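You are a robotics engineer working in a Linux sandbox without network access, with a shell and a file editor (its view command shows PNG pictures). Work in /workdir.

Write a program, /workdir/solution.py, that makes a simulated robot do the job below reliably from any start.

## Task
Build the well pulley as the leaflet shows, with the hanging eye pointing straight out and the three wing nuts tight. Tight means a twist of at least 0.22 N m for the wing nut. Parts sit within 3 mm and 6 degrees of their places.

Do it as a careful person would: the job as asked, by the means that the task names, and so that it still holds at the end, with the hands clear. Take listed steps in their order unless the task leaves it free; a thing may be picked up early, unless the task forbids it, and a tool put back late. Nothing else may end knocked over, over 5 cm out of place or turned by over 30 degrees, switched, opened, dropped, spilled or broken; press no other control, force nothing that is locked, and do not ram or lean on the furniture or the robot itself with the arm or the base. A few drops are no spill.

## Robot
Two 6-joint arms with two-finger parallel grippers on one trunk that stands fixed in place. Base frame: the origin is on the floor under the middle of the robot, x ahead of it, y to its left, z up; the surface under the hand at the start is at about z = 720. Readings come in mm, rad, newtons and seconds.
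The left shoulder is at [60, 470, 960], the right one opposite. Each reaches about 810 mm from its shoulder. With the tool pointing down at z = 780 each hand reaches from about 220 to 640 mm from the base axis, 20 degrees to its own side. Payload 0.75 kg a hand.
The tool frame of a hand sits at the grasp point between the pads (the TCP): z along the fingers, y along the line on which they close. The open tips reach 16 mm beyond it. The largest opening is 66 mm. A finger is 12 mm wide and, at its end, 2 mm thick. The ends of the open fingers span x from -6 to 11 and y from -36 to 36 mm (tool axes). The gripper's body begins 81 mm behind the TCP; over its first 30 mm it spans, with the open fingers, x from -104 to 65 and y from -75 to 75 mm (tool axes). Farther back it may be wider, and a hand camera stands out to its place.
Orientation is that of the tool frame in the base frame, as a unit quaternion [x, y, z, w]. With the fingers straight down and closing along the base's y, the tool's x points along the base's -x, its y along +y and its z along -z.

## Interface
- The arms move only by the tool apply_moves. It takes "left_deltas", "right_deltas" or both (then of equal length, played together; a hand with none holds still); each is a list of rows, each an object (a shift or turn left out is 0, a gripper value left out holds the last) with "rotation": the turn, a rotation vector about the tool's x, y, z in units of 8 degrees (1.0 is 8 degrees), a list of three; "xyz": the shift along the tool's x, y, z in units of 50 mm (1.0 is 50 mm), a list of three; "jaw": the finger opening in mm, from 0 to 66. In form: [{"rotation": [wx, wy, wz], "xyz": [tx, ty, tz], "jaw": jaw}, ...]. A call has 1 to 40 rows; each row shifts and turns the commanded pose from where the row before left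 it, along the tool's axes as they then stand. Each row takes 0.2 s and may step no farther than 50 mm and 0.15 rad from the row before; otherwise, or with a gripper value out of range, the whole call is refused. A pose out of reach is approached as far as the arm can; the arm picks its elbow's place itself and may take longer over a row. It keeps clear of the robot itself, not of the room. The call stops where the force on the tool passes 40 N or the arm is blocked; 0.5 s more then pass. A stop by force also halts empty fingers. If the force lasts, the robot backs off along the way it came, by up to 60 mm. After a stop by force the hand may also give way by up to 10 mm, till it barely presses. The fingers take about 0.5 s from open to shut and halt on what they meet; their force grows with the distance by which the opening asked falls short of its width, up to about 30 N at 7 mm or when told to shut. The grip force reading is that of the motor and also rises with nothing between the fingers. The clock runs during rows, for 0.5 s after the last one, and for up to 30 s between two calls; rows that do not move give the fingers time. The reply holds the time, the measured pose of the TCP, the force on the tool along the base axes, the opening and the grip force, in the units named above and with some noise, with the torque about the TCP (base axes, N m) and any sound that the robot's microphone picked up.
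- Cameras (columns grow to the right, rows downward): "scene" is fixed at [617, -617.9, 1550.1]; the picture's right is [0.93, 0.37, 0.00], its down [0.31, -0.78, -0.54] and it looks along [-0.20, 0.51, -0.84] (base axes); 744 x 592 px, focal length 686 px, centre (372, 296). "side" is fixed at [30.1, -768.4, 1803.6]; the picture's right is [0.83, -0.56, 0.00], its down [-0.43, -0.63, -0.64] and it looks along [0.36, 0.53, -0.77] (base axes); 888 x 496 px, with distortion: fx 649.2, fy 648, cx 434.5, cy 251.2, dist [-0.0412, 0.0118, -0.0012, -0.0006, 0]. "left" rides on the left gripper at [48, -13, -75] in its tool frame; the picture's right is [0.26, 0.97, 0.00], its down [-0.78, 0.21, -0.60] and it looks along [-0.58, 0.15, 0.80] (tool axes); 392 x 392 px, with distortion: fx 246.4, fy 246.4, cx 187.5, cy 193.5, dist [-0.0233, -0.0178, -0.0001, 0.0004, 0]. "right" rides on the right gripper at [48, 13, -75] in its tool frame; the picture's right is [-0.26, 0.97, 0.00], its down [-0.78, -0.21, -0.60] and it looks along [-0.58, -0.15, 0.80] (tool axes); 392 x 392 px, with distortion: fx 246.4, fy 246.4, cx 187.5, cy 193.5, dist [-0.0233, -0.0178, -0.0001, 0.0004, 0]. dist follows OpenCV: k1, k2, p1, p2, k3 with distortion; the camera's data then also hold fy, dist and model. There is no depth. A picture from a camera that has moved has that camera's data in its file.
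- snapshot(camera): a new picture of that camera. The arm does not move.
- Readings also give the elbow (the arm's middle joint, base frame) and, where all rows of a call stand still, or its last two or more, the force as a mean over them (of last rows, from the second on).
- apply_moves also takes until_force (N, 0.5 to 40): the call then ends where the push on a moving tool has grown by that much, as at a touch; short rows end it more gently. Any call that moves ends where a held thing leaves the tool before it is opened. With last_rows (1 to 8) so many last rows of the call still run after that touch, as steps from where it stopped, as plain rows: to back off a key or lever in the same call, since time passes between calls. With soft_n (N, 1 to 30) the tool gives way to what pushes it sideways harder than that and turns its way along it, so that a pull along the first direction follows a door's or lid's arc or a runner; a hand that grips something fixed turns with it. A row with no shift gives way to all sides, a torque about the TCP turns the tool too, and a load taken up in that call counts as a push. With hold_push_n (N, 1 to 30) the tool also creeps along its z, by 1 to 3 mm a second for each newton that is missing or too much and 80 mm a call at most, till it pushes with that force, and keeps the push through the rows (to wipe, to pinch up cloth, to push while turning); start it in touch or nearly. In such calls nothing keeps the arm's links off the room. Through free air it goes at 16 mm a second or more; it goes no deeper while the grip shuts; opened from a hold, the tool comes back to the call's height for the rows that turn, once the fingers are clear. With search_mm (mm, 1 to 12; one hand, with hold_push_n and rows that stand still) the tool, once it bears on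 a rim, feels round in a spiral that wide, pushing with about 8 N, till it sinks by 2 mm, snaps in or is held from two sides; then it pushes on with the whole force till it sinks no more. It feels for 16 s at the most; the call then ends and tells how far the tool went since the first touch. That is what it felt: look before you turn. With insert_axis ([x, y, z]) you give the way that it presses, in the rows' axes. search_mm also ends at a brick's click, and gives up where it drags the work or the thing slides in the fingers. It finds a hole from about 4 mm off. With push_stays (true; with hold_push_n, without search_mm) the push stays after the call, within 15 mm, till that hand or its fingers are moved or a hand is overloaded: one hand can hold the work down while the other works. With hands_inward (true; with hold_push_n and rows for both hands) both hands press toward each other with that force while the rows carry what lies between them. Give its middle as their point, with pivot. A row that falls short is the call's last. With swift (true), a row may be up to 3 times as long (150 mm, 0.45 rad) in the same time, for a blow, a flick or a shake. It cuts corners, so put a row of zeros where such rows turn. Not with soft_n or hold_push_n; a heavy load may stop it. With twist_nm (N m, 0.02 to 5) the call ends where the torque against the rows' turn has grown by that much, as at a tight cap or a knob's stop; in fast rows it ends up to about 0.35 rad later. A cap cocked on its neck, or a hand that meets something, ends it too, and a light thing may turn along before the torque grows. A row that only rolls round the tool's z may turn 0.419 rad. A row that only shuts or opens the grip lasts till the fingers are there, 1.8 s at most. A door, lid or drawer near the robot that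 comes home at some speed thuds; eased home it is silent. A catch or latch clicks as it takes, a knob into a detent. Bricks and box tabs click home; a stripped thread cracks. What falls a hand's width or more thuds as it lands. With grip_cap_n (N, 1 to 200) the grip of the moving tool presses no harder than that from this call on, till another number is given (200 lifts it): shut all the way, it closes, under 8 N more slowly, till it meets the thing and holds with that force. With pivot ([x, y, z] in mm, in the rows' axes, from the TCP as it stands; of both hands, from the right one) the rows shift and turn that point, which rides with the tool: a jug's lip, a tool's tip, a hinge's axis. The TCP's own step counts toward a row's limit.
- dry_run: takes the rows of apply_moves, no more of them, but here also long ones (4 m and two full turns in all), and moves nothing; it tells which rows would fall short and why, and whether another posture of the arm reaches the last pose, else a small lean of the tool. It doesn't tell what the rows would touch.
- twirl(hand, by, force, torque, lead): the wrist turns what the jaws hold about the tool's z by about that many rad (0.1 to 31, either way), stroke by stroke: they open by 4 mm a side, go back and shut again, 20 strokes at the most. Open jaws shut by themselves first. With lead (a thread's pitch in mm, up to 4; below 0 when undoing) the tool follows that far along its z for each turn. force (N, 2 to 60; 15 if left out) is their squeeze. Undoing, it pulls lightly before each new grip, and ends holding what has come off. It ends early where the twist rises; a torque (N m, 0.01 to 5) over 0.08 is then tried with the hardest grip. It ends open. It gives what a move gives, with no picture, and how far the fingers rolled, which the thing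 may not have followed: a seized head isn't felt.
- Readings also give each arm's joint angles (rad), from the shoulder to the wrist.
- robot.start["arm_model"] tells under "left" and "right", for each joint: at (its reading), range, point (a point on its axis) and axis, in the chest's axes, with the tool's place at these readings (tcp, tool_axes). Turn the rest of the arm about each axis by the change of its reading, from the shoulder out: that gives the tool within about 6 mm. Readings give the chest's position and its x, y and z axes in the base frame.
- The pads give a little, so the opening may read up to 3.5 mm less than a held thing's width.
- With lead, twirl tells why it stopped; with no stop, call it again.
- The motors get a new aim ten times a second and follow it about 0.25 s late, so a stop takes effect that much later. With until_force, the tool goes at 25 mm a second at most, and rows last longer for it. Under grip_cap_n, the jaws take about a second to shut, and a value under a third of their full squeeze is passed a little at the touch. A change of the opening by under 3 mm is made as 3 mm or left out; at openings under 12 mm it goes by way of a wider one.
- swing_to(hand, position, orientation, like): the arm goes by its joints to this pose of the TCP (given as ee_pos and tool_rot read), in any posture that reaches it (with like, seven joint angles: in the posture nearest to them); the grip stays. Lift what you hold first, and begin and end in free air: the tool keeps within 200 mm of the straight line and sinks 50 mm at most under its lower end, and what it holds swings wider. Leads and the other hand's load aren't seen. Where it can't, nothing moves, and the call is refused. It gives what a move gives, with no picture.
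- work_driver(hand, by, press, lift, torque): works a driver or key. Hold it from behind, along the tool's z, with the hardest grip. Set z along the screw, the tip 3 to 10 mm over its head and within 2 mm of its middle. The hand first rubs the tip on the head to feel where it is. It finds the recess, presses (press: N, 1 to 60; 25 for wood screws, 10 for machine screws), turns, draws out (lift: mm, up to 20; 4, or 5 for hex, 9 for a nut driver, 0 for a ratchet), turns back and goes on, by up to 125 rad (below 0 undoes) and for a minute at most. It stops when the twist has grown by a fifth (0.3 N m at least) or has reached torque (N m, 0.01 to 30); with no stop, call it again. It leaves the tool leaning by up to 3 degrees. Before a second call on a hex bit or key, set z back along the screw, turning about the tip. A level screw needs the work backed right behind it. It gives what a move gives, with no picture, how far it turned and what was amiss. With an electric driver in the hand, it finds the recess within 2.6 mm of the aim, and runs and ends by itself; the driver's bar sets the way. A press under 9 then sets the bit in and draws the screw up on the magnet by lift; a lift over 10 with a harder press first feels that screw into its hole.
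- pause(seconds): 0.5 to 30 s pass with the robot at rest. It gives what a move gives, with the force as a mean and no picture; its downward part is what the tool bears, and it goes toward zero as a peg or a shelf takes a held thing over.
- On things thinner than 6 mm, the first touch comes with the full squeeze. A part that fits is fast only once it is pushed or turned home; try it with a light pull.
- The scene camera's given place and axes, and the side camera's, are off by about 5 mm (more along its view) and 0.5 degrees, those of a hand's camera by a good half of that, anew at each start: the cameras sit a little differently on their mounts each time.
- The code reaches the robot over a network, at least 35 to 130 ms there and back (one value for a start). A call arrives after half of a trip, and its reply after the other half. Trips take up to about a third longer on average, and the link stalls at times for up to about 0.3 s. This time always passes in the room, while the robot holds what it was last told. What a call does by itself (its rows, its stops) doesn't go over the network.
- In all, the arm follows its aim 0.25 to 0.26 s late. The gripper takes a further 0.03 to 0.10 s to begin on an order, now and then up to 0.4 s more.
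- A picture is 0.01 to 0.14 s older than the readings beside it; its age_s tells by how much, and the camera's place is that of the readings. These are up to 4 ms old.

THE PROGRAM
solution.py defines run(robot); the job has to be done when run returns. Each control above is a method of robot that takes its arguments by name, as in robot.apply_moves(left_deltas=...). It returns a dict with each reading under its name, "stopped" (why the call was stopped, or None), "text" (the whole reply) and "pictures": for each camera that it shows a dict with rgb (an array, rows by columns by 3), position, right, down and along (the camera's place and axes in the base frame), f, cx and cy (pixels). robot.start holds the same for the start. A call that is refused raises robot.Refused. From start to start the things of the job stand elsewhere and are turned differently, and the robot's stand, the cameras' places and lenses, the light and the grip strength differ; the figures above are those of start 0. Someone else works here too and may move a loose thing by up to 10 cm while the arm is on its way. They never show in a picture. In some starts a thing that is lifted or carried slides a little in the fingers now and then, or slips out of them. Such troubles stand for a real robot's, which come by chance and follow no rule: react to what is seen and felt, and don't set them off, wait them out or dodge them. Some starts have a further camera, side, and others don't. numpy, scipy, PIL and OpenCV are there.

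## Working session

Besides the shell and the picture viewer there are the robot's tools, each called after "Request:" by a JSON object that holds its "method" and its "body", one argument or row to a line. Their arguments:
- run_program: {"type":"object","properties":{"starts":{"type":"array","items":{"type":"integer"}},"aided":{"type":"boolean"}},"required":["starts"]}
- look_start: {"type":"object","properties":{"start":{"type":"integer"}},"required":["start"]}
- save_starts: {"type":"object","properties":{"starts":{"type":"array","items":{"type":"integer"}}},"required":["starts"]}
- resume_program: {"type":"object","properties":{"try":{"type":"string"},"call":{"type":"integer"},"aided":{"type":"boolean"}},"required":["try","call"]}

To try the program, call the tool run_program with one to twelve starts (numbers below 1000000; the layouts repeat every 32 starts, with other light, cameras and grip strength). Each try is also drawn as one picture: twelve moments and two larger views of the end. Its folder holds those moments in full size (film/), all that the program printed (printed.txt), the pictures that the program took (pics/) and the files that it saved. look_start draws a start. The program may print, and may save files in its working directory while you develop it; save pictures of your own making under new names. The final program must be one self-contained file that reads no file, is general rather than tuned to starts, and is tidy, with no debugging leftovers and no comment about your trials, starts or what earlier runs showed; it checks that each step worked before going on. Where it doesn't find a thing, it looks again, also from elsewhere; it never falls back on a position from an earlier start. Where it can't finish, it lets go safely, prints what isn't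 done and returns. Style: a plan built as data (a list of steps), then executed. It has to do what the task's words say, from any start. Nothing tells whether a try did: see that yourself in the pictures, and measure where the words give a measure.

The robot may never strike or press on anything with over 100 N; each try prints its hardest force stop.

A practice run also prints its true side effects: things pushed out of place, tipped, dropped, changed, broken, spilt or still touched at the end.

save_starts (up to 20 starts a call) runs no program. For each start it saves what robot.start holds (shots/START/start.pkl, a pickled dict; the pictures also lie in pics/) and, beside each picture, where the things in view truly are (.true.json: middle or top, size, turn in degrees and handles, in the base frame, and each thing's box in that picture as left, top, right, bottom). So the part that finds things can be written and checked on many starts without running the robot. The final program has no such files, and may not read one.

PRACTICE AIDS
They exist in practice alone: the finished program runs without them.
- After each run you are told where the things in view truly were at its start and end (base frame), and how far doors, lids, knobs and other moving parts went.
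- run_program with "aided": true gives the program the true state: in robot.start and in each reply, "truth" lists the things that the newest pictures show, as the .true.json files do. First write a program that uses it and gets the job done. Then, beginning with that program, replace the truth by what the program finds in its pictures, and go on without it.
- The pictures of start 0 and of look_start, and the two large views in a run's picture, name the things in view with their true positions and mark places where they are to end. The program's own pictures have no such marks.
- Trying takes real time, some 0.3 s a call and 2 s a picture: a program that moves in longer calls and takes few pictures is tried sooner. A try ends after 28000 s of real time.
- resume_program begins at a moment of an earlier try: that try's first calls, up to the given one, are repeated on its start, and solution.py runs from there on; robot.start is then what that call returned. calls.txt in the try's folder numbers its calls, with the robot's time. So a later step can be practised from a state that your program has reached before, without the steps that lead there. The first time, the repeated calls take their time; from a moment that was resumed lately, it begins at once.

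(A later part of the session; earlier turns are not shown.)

```bash
cd /workdir; cat src/p9b_screwing.py
```

```text
# ----------------------------------------------------------------------------------------------------- screwing

THREAD = 1.25 / (2 * np.pi)     # mm for each rad
STROKE_END, LAG = 1.95, 0.78    # the wrist's roll at the end of a stroke, and how far the wings then trail the fingers
SPANNER, CLEAR = 23, 54         # openings at which the fingers drive the wings, and pass round them
TIGHT = 0.52                    # N m as read, which is the 0.22 asked for, friction and a margin
PRESS = 24.0                    # N, which keeps the pulley from turning with the nut


class Builder(Stacker):
    """Runs the wing nuts down and tightens them."""

    def __init__(self, robot):
        super().__init__(robot)
        self.twists = {}

    def roll(self, hand, to, jaw, pace=0.4, **options):
        """Sets the fingers and rolls the wrist alone. False if the roll is stopped."""
        rows, aim = [{"jaw": float(jaw)}], hand.aim
        for angle in np.linspace(aim[5], to, int(abs(to - aim[5]) / pace) + 2)[1:]:
            rows += hand.rows_for([np.r_[aim[:5], angle]])
        hand.way[5] = np.sign(to - aim[5])
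        try:
            self.send(hand, rows[:40], **options)
        except Trouble:
            return False
        return True

    def watch_nut(self, hand, seat, moved=1.0):
        nut = self.seated[seat]
        self.tracker.doubt(nut, (0.05, 0.05, 0.1, 0.001, 0.001, 0.15))
        if self.refit([self.view(hand)], self.base, np.outer(vec(0.5, 2, 6) * moved, SHOVE), 0.55) < 0.33:
            raise Trouble("the pulley is not where it was seen")

    def run_down(self, hand, seat):
        """Drives a nut round with the fingers beside its wings, half a turn a stroke, till it meets the strap."""
        nut, point, stops = self.seated[seat], Z * 12, 0

        def tool(yaw, roll):
            return upright_tool(hand, self.stud(seat, np.clip(nut.pose.p[2] + 14, 58, 64)), yaw, point, roll)

        self.reach_for(hand, nut, lambda: tool(self.where(nut).yaw, -1.2), CLEAR, 18)
        for _ in range(22):
            # The joints would creep on toward aims that still lead them.
            if hand.way[:3].any():
                self.relax(hand, 0)
            near = nut.pose.p[2] < seat.height + 1.7
            wings = hand.q[5] - wrap(self.where(nut).yaw - hand.tool.yaw, np.pi)
            free = self.roll(hand, STROKE_END, SPANNER, 0.12 if near else 0.4, twist_nm=0.1)
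            stops = 0 if free else stops + 1
            turned = max(hand.q[5] - LAG - wings, 0)
            nut.pose = nut.pose.turned(rot(-Z * turned)).shifted(-Z * THREAD * turned)
            spare = self.base.pose.into(hand.tool.out(Z * 16))[2] - CLEAR / 2 * np.sin(hand.tool.tilt) - seat.height
            if spare < 2:
                self.rise(hand, 3.5 - spare)
                self.relax(hand, 0)
            self.roll(hand, STROKE_END - np.pi - LAG if free else hand.q[5] - LAG, CLEAR)
            self.watch_nut(hand, seat, 1 if free else 6)
            if stops and nut.pose.p[2] < seat.height + 2 * min(stops, 2):
                return self.rise(hand, 25)
            if stops == 3:
                break
            self.settle(hand, tool(hand.tool.yaw if free else self.where(nut).yaw, hand.q[5] if free else -1.2), point, (1.3, 2), 3)
        raise Trouble("the nut does not run down")

    def bear_down(self, hand, goal, press):
        """A step toward a pose, which also brings the downward force nearer to press. Returns the twist."""
        lack = press - hand.force[2]
        self.send(hand, hand.rows_for([hand.strained(goal, PAD, np.clip(0.6 * lack, -6, 6) * (abs(lack) > 3))]) + [{}] * 2)
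        return -hand.torque @ hand.tool.axis

    def grip_hub(self, hand, seat):
        nut = self.seated[seat]

        def tool():
            halfway = upright_tool(hand, self.stud(seat, seat.height + 9.3), self.where(nut).yaw - 0.65, PAD, 0)
            return halfway.turned(rot(Z * 0.35), self.stud(seat))

        self.reach_for(hand, nut, tool, 27, 16)
        self.set_jaw(hand, 0)
        if not 12 < hand.width < 22:
            raise Trouble(f"the fingers shut to {hand.width} mm on the nut's hub")
        self.relax(hand, 0)

    def leave_hub(self, hand, seat, turn):
        nut = self.seated[seat]
        nut.pose = nut.pose.turned(rot(Z * turn))
        self.relax(hand, 0)
        self.set_jaw(hand, 30)
        self.rise(hand, 40)
        self.watch_nut(hand, seat, 3)

    def wrench(self, hand, seat):
        """Grips a nut by its hub, presses the pulley on the mat, and turns against the wings. Returns the twist."""
        self.grip_hub(hand, seat)
        start, twists, best = hand.tool, [0.0, 0.0], [0.0]
        for _ in range(8):
            if hand.force[2] < PRESS - 3 and hand.tool.p[2] > start.p[2] - 3:
                self.bear_down(hand, hand.tool, PRESS + 4)
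        while len(best) < 42 and best[-1] < TIGHT:
            goal = hand.tool.turned(rot(-Z * (0.06 if best[-1] < 0.3 else 0.04)), self.stud(seat))
            # Where the twist rises no more, the pulley is turning on the mat.
            if not hand.reaches(hand.solve(goal)) or len(best) > 7 and 0.35 < best[-1] < best[-7] + 0.02:
                break
            twists.append(self.bear_down(hand, goal, PRESS))
            best.append(max(best[-1], np.mean(twists[-3:])))
        self.leave_hub(hand, seat, rotvec(hand.tool.R @ start.R.T)[2] * 0.9)
        return best[-1]

    def tighten(self, seat):
        hand, nut = self.nearer_hand(self.stud(seat)), self.seated[seat]
        if self.twists.get(seat, 0) < 0.3:
            self.run_down(hand, seat)
        for rounds in range(5):
            self.twists[seat] = self.wrench(hand, seat)
            if self.twists[seat] > TIGHT - 0.03 * rounds:
                break
        else:
            raise Trouble(f"the nut took only {self.twists[seat]:.2f} N m")
        if not any(self.measure(seat, each) and nut.pose.p[2] < seat.height + 3 for each in (hand, None)):
            raise Trouble("the nut is not seen down on the strap")

    def check_pulley(self):
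        """Looks at the whole pulley and measures each part against its seat."""
        self.look_at([self.stud(seat, 25) for seat in NUTS], 170)
        for seat, thing in self.seated.items():
            turned = max(thing.pose.tilt, abs(thing.pose.yaw) * (seat is EYE))
            if norm(thing.pose.p - seat.pose().p) > 3 or turned > 6 * DEG:
                raise Trouble(f"the {seat.kind} is {norm(thing.pose.p - seat.pose().p):.1f} mm and {turned / DEG:.0f} degrees off")

    def withdraw(self):
        for hand in self.hands.values():
            self.park(hand)
```

Request:
{"method": "run_program", "body": {
  "starts": [133,138,174,153],
  "aided": true
}}

```text
start 133: the program ran to its end; ended at 2507 s after 1594 calls; force stops 3, the hardest at 40 N; side effects: none; picture: runs/027_start133/film.png
truly, at the start (base frame, mm): studded strap middle [515.0, -25.0, 753.0], turned -90.0 degrees; nylon washer middle [453.0, -287.0, 739.0], turned -85.0 degrees; nylon washer middle [459.0, -345.0, 739.0], turned -85.0 degrees; brass bush middle [425.0, -245.0, 742.0], turned -108.0 degrees; pulley wheel middle [472.0, 234.0, 742.0], turned -88.0 degrees; spacer sleeve middle [476.0, -202.0, 747.0], turned 20.0 degrees; hanging eye middle [526.0, -310.0, 745.0], turned -85.0 degrees; drilled strap middle [468.0, 349.0, 739.0], turned 2.0 degrees; wing nut middle [399.0, -197.0, 730.0], turned -172.0 degrees; wing nut middle [387.0, -294.0, 739.0], turned -85.0 degrees; wing nut middle [392.0, -351.0, 739.0], turned -85.0 degrees; rubber work mat middle [515.0, -25.0, 722.0], turned -90.0 degrees; small parts board middle [458.0, -287.0, 732.0], turned -85.0 degrees; leaflet middle [700.0, -10.0, 853.0], turned -90.0 degrees; wheel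 board middle [470.0, 279.0, 729.0], turned -88.0 degrees
truly, at the end (base frame, mm): studded strap middle [458.0, -49.0, 753.0], turned -118.0 degrees; nylon washer middle [458.0, -49.0, 731.0], turned -57.0 degrees; nylon washer middle [458.0, -49.0, 762.0], turned -88.0 degrees; brass bush middle [458.0, -49.0, 746.0], turned 139.0 degrees; pulley wheel middle [458.0, -49.0, 746.0], turned -86.0 degrees; spacer sleeve middle [492.0, 16.0, 746.0], turned -14.0 degrees; hanging eye middle [409.0, -139.0, 747.0], turned -118.0 degrees; drilled strap middle [457.0, -49.0, 766.0], turned 62.0 degrees; wing nut middle [407.0, -166.0, 726.0], turned -146.0 degrees; wing nut middle [458.0, -49.0, 778.0], turned -153.0 degrees; wing nut middle [423.0, -114.0, 778.0], turned 163.0 degrees; small parts board middle [459.0, -288.0, 732.0], turned -85.0 degrees; wheel board middle [470.0, 279.0, 729.0], turned -88.0 degrees; blue t-shirt middle [514.0, -656.0, 765.0], its own corners (two of the hem, then the upper outer ends) [[613.0, -700.0, 722.0], [580.0, -681.0, 721.0], [610.0, -616.0, 750.0], [611.0, -631.0, 724.0]], the middle of its top edge [455.0, -634.0, 798.0], 12% lying open
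calls 1594 cpu 195 ['914:the right hand did not get there: stopped in row 3 (right hand): the f', '1242:the right hand did not get there: stopped in row 3 (right hand): the f', '1314:the right hand did not get there: stopped in row 3 (right hand): the f', '1388:no grip takes the nut to its stud', '1415:no grip takes the nut to its stud', '1452:the right hand did not get there: stopped in row 16 (right hand): the ', '1509:no grip takes the nut to its stud', '1535:no grip takes the nut to its stud', '1583:no grip takes the nut to its stud', '1592:no grip takes the nut to its stud', 'Not done: tighten a wing nut over the sleeve; check the pull'] {75.0: 0.51, 0: 0.52}

start 138: the program ran to its end; ended at 1782 s after 1081 calls; force stops 2, the hardest at 42 N; side effects: none; picture: runs/027_start138/film.png
truly, at the start (base frame, mm): studded strap middle [465.0, -75.0, 753.0], turned -90.0 degrees; nylon washer middle [403.0, -340.0, 739.0], turned -93.0 degrees; nylon washer middle [399.0, -398.0, 739.0], turned -93.0 degrees; brass bush middle [505.0, -264.0, 742.0], turned 178.0 degrees; pulley wheel middle [421.0, 189.0, 742.0], turned -95.0 degrees; spacer sleeve middle [467.0, -257.0, 747.0], turned -95.0 degrees; hanging eye middle [502.0, -417.0, 736.0], turned -142.0 degrees; drilled strap middle [430.0, 304.0, 739.0], turned -5.0 degrees; wing nut middle [352.0, -239.0, 728.0], turned 85.0 degrees; wing nut middle [336.0, -336.0, 739.0], turned -93.0 degrees; wing nut middle [426.0, -441.0, 726.0], turned 177.0 degrees; small parts board middle [408.0, -340.0, 732.0], turned -93.0 degrees; rubber work mat middle [465.0, -75.0, 722.0], turned -90.0 degrees; wheel board middle [424.0, 234.0, 729.0], turned -95.0 degrees; leaflet middle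 [650.0, -60.0, 853.0], turned -90.0 degrees; blue t-shirt middle [464.0, -706.0, 765.0], its own corners (two of the hem, then the upper outer ends) [[563.0, -750.0, 722.0], [530.0, -731.0, 721.0], [560.0, -666.0, 750.0], [561.0, -681.0, 724.0]], the middle of its top edge [405.0, -684.0, 798.0], 12% lying open
truly, at the end (base frame, mm): studded strap middle [400.0, -102.0, 753.0], turned -113.0 degrees; nylon washer middle [400.0, -102.0, 762.0], turned 41.0 degrees; brass bush middle [400.0, -102.0, 746.0], turned 148.0 degrees; pulley wheel middle [400.0, -102.0, 746.0], turned 170.0 degrees; spacer sleeve middle [429.0, -35.0, 746.0], turned -25.0 degrees; hanging eye middle [359.0, -196.0, 747.0], turned -114.0 degrees; drilled strap middle [401.0, -102.0, 766.0], turned 67.0 degrees; wing nut middle [352.0, -238.0, 728.0], turned 84.0 degrees; wing nut middle [371.0, -170.0, 778.0], turned -27.0 degrees; wing nut middle [400.0, -102.0, 778.0], turned -110.0 degrees; small parts board middle [408.0, -339.0, 732.0], turned -93.0 degrees; wheel board middle [424.0, 235.0, 729.0], turned -95.0 degrees; low wooden stool middle [613.0, 550.0, 790.0], turned -93.0 degrees; blue t-shirt middle [464.0, -706.0, 765.0], its own corners (two of the hem, then the upper outer ends) [[563.0, -750.0, 722.0], [530.0, -731.0, 721.0], [560.0, -666.0, 750.0], [561.0, -681.0, 724.0]], the middle of its top edge [405.0, -684.0, 798.0], 12% lying open
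calls 1081 cpu 148 ['628:the right hand did not get there: stopped in row 3 (right hand): the f', '701:the fingers met something on their way to the nut', '968:the right hand did not get there: stopped in row 3 (right hand): the f', '1021:no grip takes the nut to its stud', '1034:no grip takes the nut to its stud', '1043:no grip takes the nut to its stud', '1052:no grip takes the nut to its stud', '1061:no grip takes the nut to its stud', '1070:no grip takes the nut to its stud', '1079:no grip takes the nut to its stud', 'Not done: tighten a wing nut over the sleeve; check the pull'] {75.0: 0.55, 0: 0.54}

start 174: the program ran to its end; ended at 3226 s after 1220 calls; force stops 2, the hardest at 40 N; side effects: low seat was pushed out of place; picture: runs/027_start174/film.png
truly, at the start (base frame, mm): studded strap middle [446.0, -88.0, 753.0], turned -91.0 degrees; nylon washer middle [410.0, -340.0, 739.0], turned -90.0 degrees; nylon washer middle [410.0, -398.0, 739.0], turned -90.0 degrees; brass bush middle [426.0, -253.0, 742.0], turned 162.0 degrees; pulley wheel middle [423.0, 180.0, 742.0], turned -94.0 degrees; spacer sleeve middle [537.0, -264.0, 733.0], turned -104.0 degrees; hanging eye middle [480.0, -369.0, 745.0], turned -90.0 degrees; drilled strap middle [430.0, 295.0, 739.0], turned -4.0 degrees; wing nut middle [389.0, -290.0, 736.0], turned -179.0 degrees; wing nut middle [331.0, -431.0, 733.0], turned 55.0 degrees; wing nut middle [530.0, -374.0, 726.0], turned -88.0 degrees; rubber work mat middle [446.0, -88.0, 722.0], turned -91.0 degrees; wheel board middle [425.0, 225.0, 729.0], turned -94.0 degrees; leaflet middle [650.0, -60.0, 853.0], turned -90.0 degrees; small parts board middle [415.0, -340.0, 732.0], turned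 -90.0 degrees; blue t-shirt middle [464.0, -706.0, 765.0], its own corners (two of the hem, then the upper outer ends) [[563.0, -750.0, 722.0], [530.0, -731.0, 721.0], [560.0, -666.0, 750.0], [561.0, -681.0, 724.0]], the middle of its top edge [405.0, -684.0, 798.0], 12% lying open
truly, at the end (base frame, mm): studded strap middle [391.0, -79.0, 753.0], turned -93.0 degrees; nylon washer middle [392.0, -79.0, 762.0], turned 50.0 degrees; nylon washer middle [391.0, -79.0, 731.0], turned -64.0 degrees; brass bush middle [392.0, -79.0, 746.0], turned -49.0 degrees; pulley wheel middle [391.0, -79.0, 746.0], turned -79.0 degrees; spacer sleeve middle [487.0, -174.0, 733.0], turned 46.0 degrees; hanging eye middle [480.0, -369.0, 745.0], turned -90.0 degrees; drilled strap middle [430.0, 295.0, 739.0], turned -4.0 degrees; wing nut middle [389.0, -290.0, 736.0], turned -179.0 degrees; wing nut middle [331.0, -432.0, 733.0], turned 55.0 degrees; wing nut middle [530.0, -374.0, 726.0], turned -88.0 degrees; small parts board middle [415.0, -340.0, 732.0], turned -90.0 degrees; wheel board middle [425.0, 225.0, 729.0], turned -94.0 degrees; blue t-shirt middle [464.0, -706.0, 765.0], its own corners (two of the hem, then the upper outer ends) [[563.0, -750.0, 722.0], [530.0, -731.0, 721.0], [560.0, -666.0, 750.0], [561.0, -681.0, 724.0]], the middle of its top edge [405.0, -684.0, 798.0], 12% lying open; low wooden stool middle [640.0, 604.0, 790.0], turned -82.0 degrees
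calls 1220 cpu 352 ['380:the fingers shut to 7.6 mm on the sleeve', '562:the sleeve is nowhere to be seen', '739:the sleeve is nowhere to be seen', '906:the sleeve is nowhere to be seen', '1072:the sleeve is nowhere to be seen', '1212:the left hand did not get there: stopped in row 13 (left hand): the fo', '1218:the left hand did not get there: stopped in row 6 (left hand): the for', 'Not done: put the sleeve on one end stud; put the eye on the'] {}

start 153: the program ran to its end; ended at 2145 s after 1508 calls; force stops 3, the hardest at 41 N; side effects: none; picture: runs/027_start153/film.png
truly, at the start (base frame, mm): studded strap middle [565.0, 25.0, 753.0], turned -90.0 degrees; nylon washer middle [510.0, -240.0, 739.0], turned -90.0 degrees; nylon washer middle [510.0, -298.0, 739.0], turned -90.0 degrees; brass bush middle [549.0, -191.0, 742.0], turned 146.0 degrees; pulley wheel middle [521.0, 292.0, 742.0], turned -81.0 degrees; spacer sleeve middle [390.0, -215.0, 728.0], turned 77.0 degrees; hanging eye middle [580.0, -269.0, 745.0], turned -90.0 degrees; drilled strap middle [503.0, 405.0, 739.0], turned 9.0 degrees; wing nut middle [443.0, -182.0, 739.0], turned -90.0 degrees; wing nut middle [443.0, -240.0, 739.0], turned -90.0 degrees; wing nut middle [449.0, -286.0, 735.0], turned -2.0 degrees; small parts board middle [515.0, -240.0, 732.0], turned -90.0 degrees; rubber work mat middle [565.0, 25.0, 722.0], turned -90.0 degrees; wheel board middle [514.0, 336.0, 729.0], turned -81.0 degrees
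truly, at the end (base frame, mm): studded strap middle [470.0, -162.0, 751.0], turned 89.0 degrees; nylon washer middle [468.0, -162.0, 760.0], turned 154.0 degrees; nylon washer middle [474.0, -162.0, 729.0], turned 152.0 degrees; brass bush middle [471.0, -162.0, 745.0], turned -85.0 degrees; pulley wheel middle [470.0, -162.0, 744.0], turned 137.0 degrees; spacer sleeve middle [471.0, -237.0, 745.0], turned 47.0 degrees; hanging eye middle [473.0, -60.0, 745.0], turned 89.0 degrees; drilled strap middle [468.0, -161.0, 764.0], turned -91.0 degrees; wing nut middle [393.0, -260.0, 739.0], turned -115.0 degrees; wing nut middle [467.0, -88.0, 776.0], turned 50.0 degrees; wing nut middle [358.0, -355.0, 735.0], turned -26.0 degrees; small parts board middle [434.0, -343.0, 732.0], turned -114.0 degrees; wheel board middle [514.0, 336.0, 729.0], turned -81.0 degrees; blue t-shirt middle [563.0, -606.0, 765.0], its own corners (two of the hem, then the upper outer ends) [[663.0, -650.0, 722.0], [630.0, -631.0, 721.0], [660.0, -566.0, 750.0], [660.0, -581.0, 724.0]], the middle of its top edge [505.0, -584.0, 798.0], 12% lying open
calls 1508 cpu 117 ['803:the right hand did not get there: stopped in row 3 (right hand): the f', '1119:the right hand did not get there: stopped in row 3 (right hand): the f', '1185:the right hand did not get there: stopped in row 3 (right hand): the f', '1285:the pulley is not where it was seen', '1401:the pulley is not where it was seen', '1492:the pulley is not where it was seen', '1507:the pulley is nowhere to be seen', 'Not done: tighten a wing nut over the eye; tighten a wing nu'] {75.0: 0.43}
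```

```bash
cd /workdir; cat dev/rv.py | head -120; for s in 133 138 174 153; do echo == $s; ls runs/027_start$s | head -20; grep -c . runs/027_start$s/log.txt; grep -i "sound" runs/027_start$s/log.txt | head; done
```

```text
import sys;sys.path[:0]=['/workdir/tmp','/workdir/dev']
from harness import *
import glob
def rundir(n,s): return '/workdir/runs/%03d_start%d'%(n,s)
def shots(d):
    S,log=pickle.load(open(d+'/shots.pkl','rb'));F=sorted((f for f in glob.glob(d+'/pics/*.png') if '/000_' not in f),key=lambda f:int(f.split('/')[-1].split('_')[0]))
    for s,f in zip(S[len(S)-len(F):] if len(F)<len(S) else S,F[-len(S):]): s.append(f)
    return S,log
def picture(d,S):
    v=S[0];v.rgb=cv2.imread(S[4])[...,::-1].copy();v.free=np.ones(v.rgb.shape[:2],np.uint8);return v
def crop(d,S,z=2,half=None,kind=None,pairs=True,pt=vec(2,0,20)):
    v=picture(d,S);c=S[2].out(pt)
    if kind: c=min((p.out(SHAPES[k].centre) for k,p in S[1] if k==kind),key=lambda p:norm(v.pixels(p)-190)+1000*(v.pose.into(p)[2]<0))
    return overlay(v,[(SHAPES[k],p) for k,p in S[1]] if pairs else [],z,(c,half) if half else None)
def show(items,z=2,n=4,half=None,**k):
    "items: (run, start, [shot numbers as in the log]) ..."
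    ims=[]
    for r,s,idx in items:
        d=rundir(r,s);S=shots(d)[0]
        ims+=[crop(d,S[i-1],z,half,**k) for i in idx]
    tile(ims,n)
def calls(r,s,a,b,h='right'):
    for n,k,kw,x in shots(rundir(r,s))[1]:
        if a<=n<=b and k=='apply_moves':
            m=[key for key in kw if 'deltas' in key][0];h=m.split('_')[0]
            print(n,h[0],len(kw[m]),x[h+'_ee_pos'],'F',x[h+'_ft_force'],'w',x[h+'_grip_width'],np.round(x[h+'_joint angles'],2)[[0,1,3,4,5,6]].tolist(),(x['stopped'] or '')[:50])
def aims(r,s,a,b,h='right'):
    "commanded joints against measured ones, call by call"
    st=pickle.load(open(glob.glob(f'/workdir/shots/{s%32}/start.pkl')[0],'rb'));arm=Arm(st,h);cmd=None
    for n,k,kw,x in shots(rundir(r,s))[1]:
        if cmd is None: cmd=arm.read(st)
        if k!='apply_moves' or h+'_deltas' not in kw: continue
        path=[]
        for row in kw[h+'_deltas']:
            cmd=cmd@Pose(vec(*row.get('xyz',(0,0,0)))*50,rot(vec(*row.get('rotation',(0,0,0)))*8*DEG));path.append(arm.inverse(cmd))
        q=arm.inverse(arm.read(x))
        if a<=n<=b:
            i=int(x['stopped'].split('row ')[1].split()[0])-1 if x['stopped'] and 'row ' in x['stopped'] else -1
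            print(n,len(path),'q',(q/DEG).round(1),'aim-q',((path[i]-q)/DEG).round(1),'F',x[h+'_ft_force'],'w',x[h+'_grip_width'],(x['stopped'] or '')[11:70])
        if x['stopped']: cmd=arm.read(x)
import json
class Fake:
    Refused=RuntimeError
    def __init__(s,start): s.start=start
def start_of(d):
    if os.path.exists(d+'/start.pkl'): return pickle.load(open(d+'/start.pkl','rb'))
    return pickle.load(open('/workdir/shots/%d/start.pkl'%(int(d.split('start')[-1])%32),'rb'))
def refeed(rig,s):
    "a view rebuilt from a logged shot"
    w=s[0];pic=dict(rgb=cv2.imread(s[4])[...,::-1].copy(),position=w.pose.p,right=w.pose.R[:,0],down=w.pose.R[:,1],along=w.pose.R[:,2],f=w.f[0],fy=w.f[1],cx=w.middle[0]+.5,cy=w.middle[1]+.5,dist=w.dist)
    for n,h in rig.hands.items(): rig._note_joints(h,w.joints[n])
    v=View(w.name,pic,w.joints,w.jaws);rig.tracker.mask_fingers(v);return v
def truths(L,upto=1e9):
    T={}
    for n,k,kw,x in L:
        if n<=upto:
            for t in x.get('truth',[]): T[t['name']]=t
    return T
def rig_at(r,st,shot,cls=None):
    "a builder whose things lie as at a logged shot"
    d=rundir(r,st);S,L=shots(d);rig=(cls or Builder)(Fake(start_of(d)));used=[]
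    for k,p in S[shot-1][1]:
        t=next(t for t in rig.tracker.things if t.kind==k and t not in used);used.append(t);t.pose=p
    return rig
def rig_full(r,st,shot,cls=None,seats=()):
    "a builder as at a logged shot: arm errors fitted to the logged camera poses, parts on seats held by the base"
    d=rundir(r,st);S,L=shots(d);rig=rig_at(r,st,shot,cls);T=rig.tracker
    for t in T.things:
        if t.pose is not None: T.put(t,t.pose,(.5,.5,.2,.003,.003,.005))
    for name in rig.hands:
        mine=[s[0] for s in S[:shot] if s[0].name==name][-14:]
        for it in range(3):
            cov=T.cov.copy()
            for w in mine:
                v=copy.copy(w);tw=T.aim(v);rows=twist_about_origin(-v.pose.p)@tw
                for i in range(6):
                    T.aim(v);miss=np.r_[w.pose.p-v.pose.p,rotvec(w.pose.R@v.pose.R.T)]
                    T._take_in(rows[i],miss[i],(1.5,.4*DEG)[i>2])
            if it<2: T.cov=cov
    for seat in seats:
        t=min((t for t in rig.all(seat.kind) if t.holder is None and t.pose is not None),key=lambda t:norm(t.pose.p-rig.stud(seat,seat.height)))
        T.put(t,rig.base.pose.inv()@t.pose,SEATED/2,rig.base);rig.seated[seat]=t
    return rig,S,L
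STACK=[LOW_WASHER,BUSH,WHEEL,HIGH_WASHER,SLEEVE,EYE,TOP_STRAP]
def scatter(series,w=260,h=260,title=''):
    "series: (x,y,colour)"
    im=np.full((h,w,3),255,np.uint8);xs=np.concatenate([s[0] for s in series]);ys=np.concatenate([s[1] for s in series])
    x0,x1=np.percentile(xs,(.5,99.5));y0,y1=np.percentile(ys,(.5,99.5))
    f=lambda x,y:(int(10+(x-x0)/(x1-x0+1e-9)*(w-20)),int(h-20-(y-y0)/(y1-y0+1e-9)*(h-40)))
    cv2.line(im,f(x0,0),f(x1,0),(200,200,200));cv2.line(im,f(0,y0),f(0,y1),(200,200,200))
    for X_,Y_,c in series:
        for x,y in zip(X_,Y_): cv2.circle(im,f(x,y),1,c,-1)
    cv2.putText(im,'%s y %.2f..%.2f'%(title,y0,y1),(3,12),0,.4,(0,0,0));cv2.putText(im,'x %.2f..%.2f'%(x0,x1),(3,h-4),0,.4,(0,0,0));cv2.rectangle(im,(0,0),(w-1,h-1),(0,0,0))
    return im
== 133
calls.txt
film
film.png
log.txt
pics
printed.txt
shots.pkl
solution.py
traces.pkl
257
== 138
calls.txt
film
film.png
log.txt
pics
printed.txt
shots.pkl
solution.py
traces.pkl
234
== 174
calls.txt
film
film.png
log.txt
pics
printed.txt
shots.pkl
solution.py
traces.pkl
154
== 153
calls.txt
film
film.png
log.txt
pics
printed.txt
shots.pkl
solution.py
traces.pkl
189
```

```bash
cd /workdir; cat dev/harness.py
```

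```text
# development harness: imported by the throw-away solution.py
import pickle,os,time,sys,io
import core
from core import *
np.set_printoptions(precision=1,suppress=True,linewidth=200)
KIND={'rubber work mat':('mat',2),'small parts board':('parts board',12),'wheel board':('wheel board',9),'studded strap':('studded strap',28),'drilled strap':('drilled strap',2),'nylon washer':('washer',2),'brass bush':('bush',13),'spacer sleeve':('sleeve',18),'pulley wheel':('wheel',13),'hanging eye':('eye',0),'wing nut':('nut',10),'leaflet':('leaflet',0)}
class Spy:
    """counts calls and logs replies"""
    def __init__(s,robot,n=0):
        s.r=robot;s.start=robot.start;s.Refused=robot.Refused;s.n=n;s.log=[]
    def __getattr__(s,k):
        f=getattr(s.r,k)
        def g(**kw):
            r=f(**kw);s.n+=1
            s.log.append((s.n,k,kw,{a:b for a,b in r.items() if a not in('pictures','text')}))
            if any(w in r['text'] for w in('heard','sound','microphone')) and LOG: log('   SOUND',s.n,r['text'][-120:].replace('\n',' '))
            if 'truth' in r: s.truth=r['truth']
            return r
        return g
class P(pickle.Pickler):
    def persistent_id(s,o):
        for k,v in SHAPES.items():
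            if o is v: return k
        if isinstance(o,Spy): return '@robot'
class U(pickle.Unpickler):
    robot=None
    def persistent_load(s,k): return s.robot if k=='@robot' else SHAPES[k]
def save(rig,name,*extra):
    with open(f'cp_{name}.pkl','wb') as f: P(f).dump((rig.robot.n,rig,extra))
    print('checkpoint',name,'call',rig.robot.n)
def load(path,robot=None):
    u=U(open(path,'rb'));u.robot=Spy(robot) if robot else None
    n,rig,extra=u.load()
    if robot: rig.robot.n=n
    return (rig,*extra)
def truth_things(robot):
    seen={}
    return [t for t in robot.start['truth'] if t['name'] in KIND]
def from_truth(robot,cls=None):
    robot=Spy(robot);T=truth_things(robot)
    rig=(cls or Rig)(robot,[KIND[t['name']][0] for t in T])
    for th,t in zip(rig.tracker.things,T):
        if t['tilt']>1: continue
        p=vec(*t['centre']);p[2]=t['foot_top_z'][0] if t['tilt']==0 else p[2]-KIND[t['name']][1]
        if th.kind=='leaflet': p=p-rot(Z*t['yaw']*DEG)@Y*96.5
        rig.tracker.put(th,flat(p,t['yaw']*DEG),(1,1,.1,.001,.001,.01) if t['tilt']==0 else (1,1,1,.02,.02,.02))
    return rig
def kind(rig,k): return [t for t in rig.tracker.things if t.kind==k]
def overlay(v,pairs,z=2,roi=None,mask=False):
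    im=cv2.resize(v.rgb,None,fx=z,fy=z,interpolation=cv2.INTER_CUBIC)
    if mask: im[cv2.resize(v.free,im.shape[1::-1],interpolation=0)==0,2]=120
    for i,(sh,p) in enumerate(pairs):
        e=edges_in(v,sh,p,[x for j,x in enumerate(pairs) if j!=i])
        for x,y in np.rint((e.pixels+.5)*z-.5).astype(int):
            if x>=0 and y>=0: im[y:y+1,x:x+2]=(0,255,0)
    if roi is not None:
        c,h=roi;u=np.clip(np.rint(v.pixels(np.array(c,float))*z).astype(int),h,np.array(im.shape[1::-1])-h);im=im[u[1]-h:u[1]+h,u[0]-h:u[0]+h]
    return im
def tile(ims,n,f='/workdir/tmp/a.png'):
    h=max(i.shape[0] for i in ims);w=max(i.shape[1] for i in ims)
    W=np.zeros((h*((len(ims)+n-1)//n),w*n,3),np.uint8)
    for i,im in enumerate(ims): W[i//n*h:i//n*h+im.shape[0],i%n*w:i%n*w+im.shape[1]]=im
    cv2.imwrite(f,W[...,::-1])
SHOTS=[]
def shot(rig,hand,things=None,fit=True):
    v=rig.look(hand,things) if fit else rig.view(hand)
    pairs=[(t.kind,rig.where(t)) for t in rig.tracker.known()]
    v._ridges=None;del v.colour
    SHOTS.append((v,pairs,hand.tool))
    return v
def dump(rig):
    pickle.dump((SHOTS,rig.robot.log),open('shots.pkl','wb'))
def tr(rig,name): return [(t['centre'],t['yaw'],t['tilt']) for t in rig.robot.truth if name in t['name']]
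def joint_move(rig,hand,goal,**kw):
    q=hand.solve(goal);assert hand.reaches(q),q
    n=np.abs((q-hand.q)*vec(550,550,400,200,200,150)).max()/28
    rig.follow(hand,[hand.q+(q-hand.q)*s for s in eased(n)],**kw)

import copy,builtins,traceback
LOG=None
def log(*a):
    LOG.write(' '.join(str(x) for x in a).replace('np.float64','')+'\n');LOG.flush()
def near_truth(rig,thing):
    T=[t for t in getattr(rig.robot,'truth',None) or [] if KIND.get(t['name'],[0])[0]==thing.kind]
    if not T or thing.pose is None: return ''
    c=rig.where(thing).out(thing.shape.centre);t=min(T,key=lambda t:norm(vec(*t['centre'])-c))
    return 'TRUE%s y%.0f t%s'%(np.array(t['centre']).astype(int),t['yaw'],t['tilt'])
def desc(rig,t):
    if t.pose is None: return t.kind+' None'
    p=rig.where(t);return '%s %s y%.0f t%.0f s%.2f %s'%(t.kind,p.out(t.shape.centre).round().astype(int),p.yaw/DEG,p.tilt/DEG,t.support,near_truth(rig,t))
def rel(rig,t,seat):
    p=rig.base.pose.inv()@rig.where(t);return '%s y%.0f t%.1f s%.2f'%(p.p-X*seat.along,p.yaw/DEG,p.tilt/DEG,t.support)
class Dev(Builder):
    def L(s,*a): log('[%d|%d]'%(s.robot.n,len(SHOTS)),*a)
    def view(s,hand):
        v=Builder.view(s,hand);w=copy.copy(v);w._ridges=w.colour=w.rgb=w.free=None
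        SHOTS.append([w,[(t.kind,s.where(t)) for t in s.tracker.known()],hand.tool,s.robot.n]);s.last_view=v;return v
    def reshot(s,hand):
        SHOTS[-1][0].pose=s.last_view.pose;SHOTS[-1][1:3]=[(t.kind,s.where(t)) for t in s.tracker.known()],hand.tool
    def look(s,hand,things=None):
        v=Builder.look(s,hand,things);s.reshot(hand);return v
    def refit(s,views,thing,*a):
        r=Builder.refit(s,views,thing,*a)
        if views and views[-1] is s.last_view: s.tracker.aim(s.last_view);s.reshot(s.hands[s.last_view.name])
        if r<.45 and thing.holder is None: s.L('  refit',thing.kind,'s%.2f'%r)
        return r
    def check_hold(s,hand,thing):
        p=thing.pose
        try: return Builder.check_hold(s,hand,thing)
        finally:
            if thing.holder is hand:
                c=thing.shape.centre;d=norm(p.out(c)-thing.pose.out(c));a=between(p.axis,thing.pose.axis)/DEG
                if d>1.5 or a>4 or thing.support<.55: s.L('  hold moved %.1f mm %.0f deg s%.2f w%.1f'%(d,a,thing.support,hand.width))
    def survey(s):
        Builder.survey(s)
        for t in s.tracker.things[4:]: s.L('  ',desc(s,t))
    def inspect(s,thing):
        r=Builder.inspect(s,thing);s.L(' inspect',desc(s,thing));return r
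    def look_over(s,*a):
        s.L(' look_over');return Builder.look_over(s,*a)
    def raster(s,n):
        s.L(' raster',n);return Builder.raster(s,n)
    def plan(s,thing,goals,limit=12.):
        t0=time.process_time();p=Builder.plan(s,thing,goals,limit)
        s.L(' plan',len(goals.costs),'%.1fs'%(time.process_time()-t0),p and '%s cost %.2f w%d tilt %.0f rise %.1f'%(p.hand.name,p.cost,p.grip.width,between((thing.pose@p.like@p.grip.tool).axis,-Z)/DEG,p.rise));return p
    def take(s,thing,plan,*a):
        Builder.take(s,thing,plan,*a);s.L(' took w%.1f'%plan.hand.width,desc(s,thing))
    def let_go(s,hand,thing):
        s.L(' let go',desc(s,thing),'F%.0f handtilt %.0f'%(hand.force[2],between(hand.tool.axis,-Z)/DEG));Builder.let_go(s,hand,thing)
    def put_on(s,hand,thing,seat):
        s.putting=thing,seat
        try: Builder.put_on(s,hand,thing,seat)
        finally: s.putting=None
    putting=None
    def lower(s,hand,*a):
        r=Builder.lower(s,hand,*a)
        if s.putting: s.L('  lowered left %.1f F%.0f'%(r,hand.force[2]),rel(s,*s.putting))
        elif r>1.5: s.L('  lowered left %.1f F%.0f'%(r,hand.force[2]))
        return r
    def measure(s,seat,hand=None):
        r=Builder.measure(s,seat,hand);t=s.seated[seat];s.L(' measure',bool(hand),rel(s,t,seat),near_truth(s,t));s.reshot(hand or s.right);return r
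    def press_home(s,seat): s.L(' PRESS');Builder.press_home(s,seat)
    def roll(s,hand,to,jaw,*a,**k):
        r=Builder.roll(s,hand,to,jaw,*a,**k)
        if jaw==SPANNER or not r: s.rolled='q5 %.2f T%.2f w%.1f %s'%(hand.q[5],-hand.torque@hand.tool.axis,hand.width,s.reply['stopped'] or '')
        if not r: s.L('  roll',jaw,s.rolled)
        return r
    rolled=''
    def watch_nut(s,hand,seat,*a):
        try: Builder.watch_nut(s,hand,seat,*a)
        finally: t=s.seated[seat];s.L('  nut',rel(s,t,seat),near_truth(s,t),s.rolled[:22],'base y%.0f'%(s.base.pose.yaw/DEG));s.rolled=''
    def wrench(s,hand,seat):
        n=len(s.robot.log)
        try: return Builder.wrench(s,hand,seat)
        finally:
            h=hand.name;R=[r for _,k,_,r in s.robot.log[n:] if k=='apply_moves' and r[h+'_finger_force']>5]
            s.L('  wrench tilt %.0f'%(between(hand.tool.axis,-Z)/DEG),' '.join('%.0f/%.2f/%.0f/%.0f'%(r[h+'_joint angles'][-1]/DEG,-vec(*r[h+'_wrist_torque'])@hand.read(r).axis,r[h+'_ft_force'][2],r[h+'_grip_width']) for r in R))
    def rearrange(s,thing,seat,lying):
        s.L(' rearrange',lying);return Builder.rearrange(s,thing,seat,lying)
    def shake(s,hand):
        Builder.shake(s,hand);s.L(' shake w%.1f'%hand.width,[t['foot_top_z'] for t in getattr(s.robot,'truth',[]) if t['name']=='drilled strap'])
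    def bed_strap(s):
        try: Builder.bed_strap(s)
        finally: t=s.seated[TOP_STRAP];s.L(' bedded',t.pose.out(np.outer((-PITCH,PITCH),X))[:,2],near_truth(s,t),[t['foot_top_z'] for t in getattr(s.robot,'truth',[]) if t['name']=='drilled strap'])
    def drag_clear(s,thing):
        s.L(' DRAG');Builder.drag_clear(s,thing)
    def recover(s):
        s.L(' recover');Builder.recover(s)
def dev_run(robot,plan=None,cls=None,rig=None):
    """the program's own run, with a logging builder"""
    global LOG
    LOG=open('log.txt','w');spy=rig.robot if rig else Spy(robot);made=[];troubles=[]
    def make(r):
        made.append(rig or (cls or Dev)(r));return made[0]
    def say(t):
        made[0].L(('TROUBLE'+t if t[0]==' ' else t),'t%.0f cpu%.0f'%(made[0].reply.get('time',0),time.process_time()))
        if sys.exc_info()[0] not in (None,Trouble): log(traceback.format_exc());troubles.append(traceback.format_exc()[-300:])
        if t[0]==' ': troubles.append('%d:%s'%(spy.n,t.strip()[:70]))
        if t[:3]=='Not': troubles.append(t[:60])
    core.Builder,core.print=make,say
    if plan: core.PLAN=plan
    try: core.run(spy)
    except Exception:
        log(traceback.format_exc());troubles.append(traceback.format_exc()[-500:])
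    finally:
        dump(made[0]);print('calls',spy.n,'cpu %.0f'%time.process_time(),troubles[:12],{s.along:round(float(t),2) for s,t in made[0].twists.items()})
def truth_now(rig,*names):
    return [(t['name'].split()[-1],t['centre'],t['yaw'],t['tilt']) for t in rig.robot.truth if any(n in t['name'] for n in names)]
```

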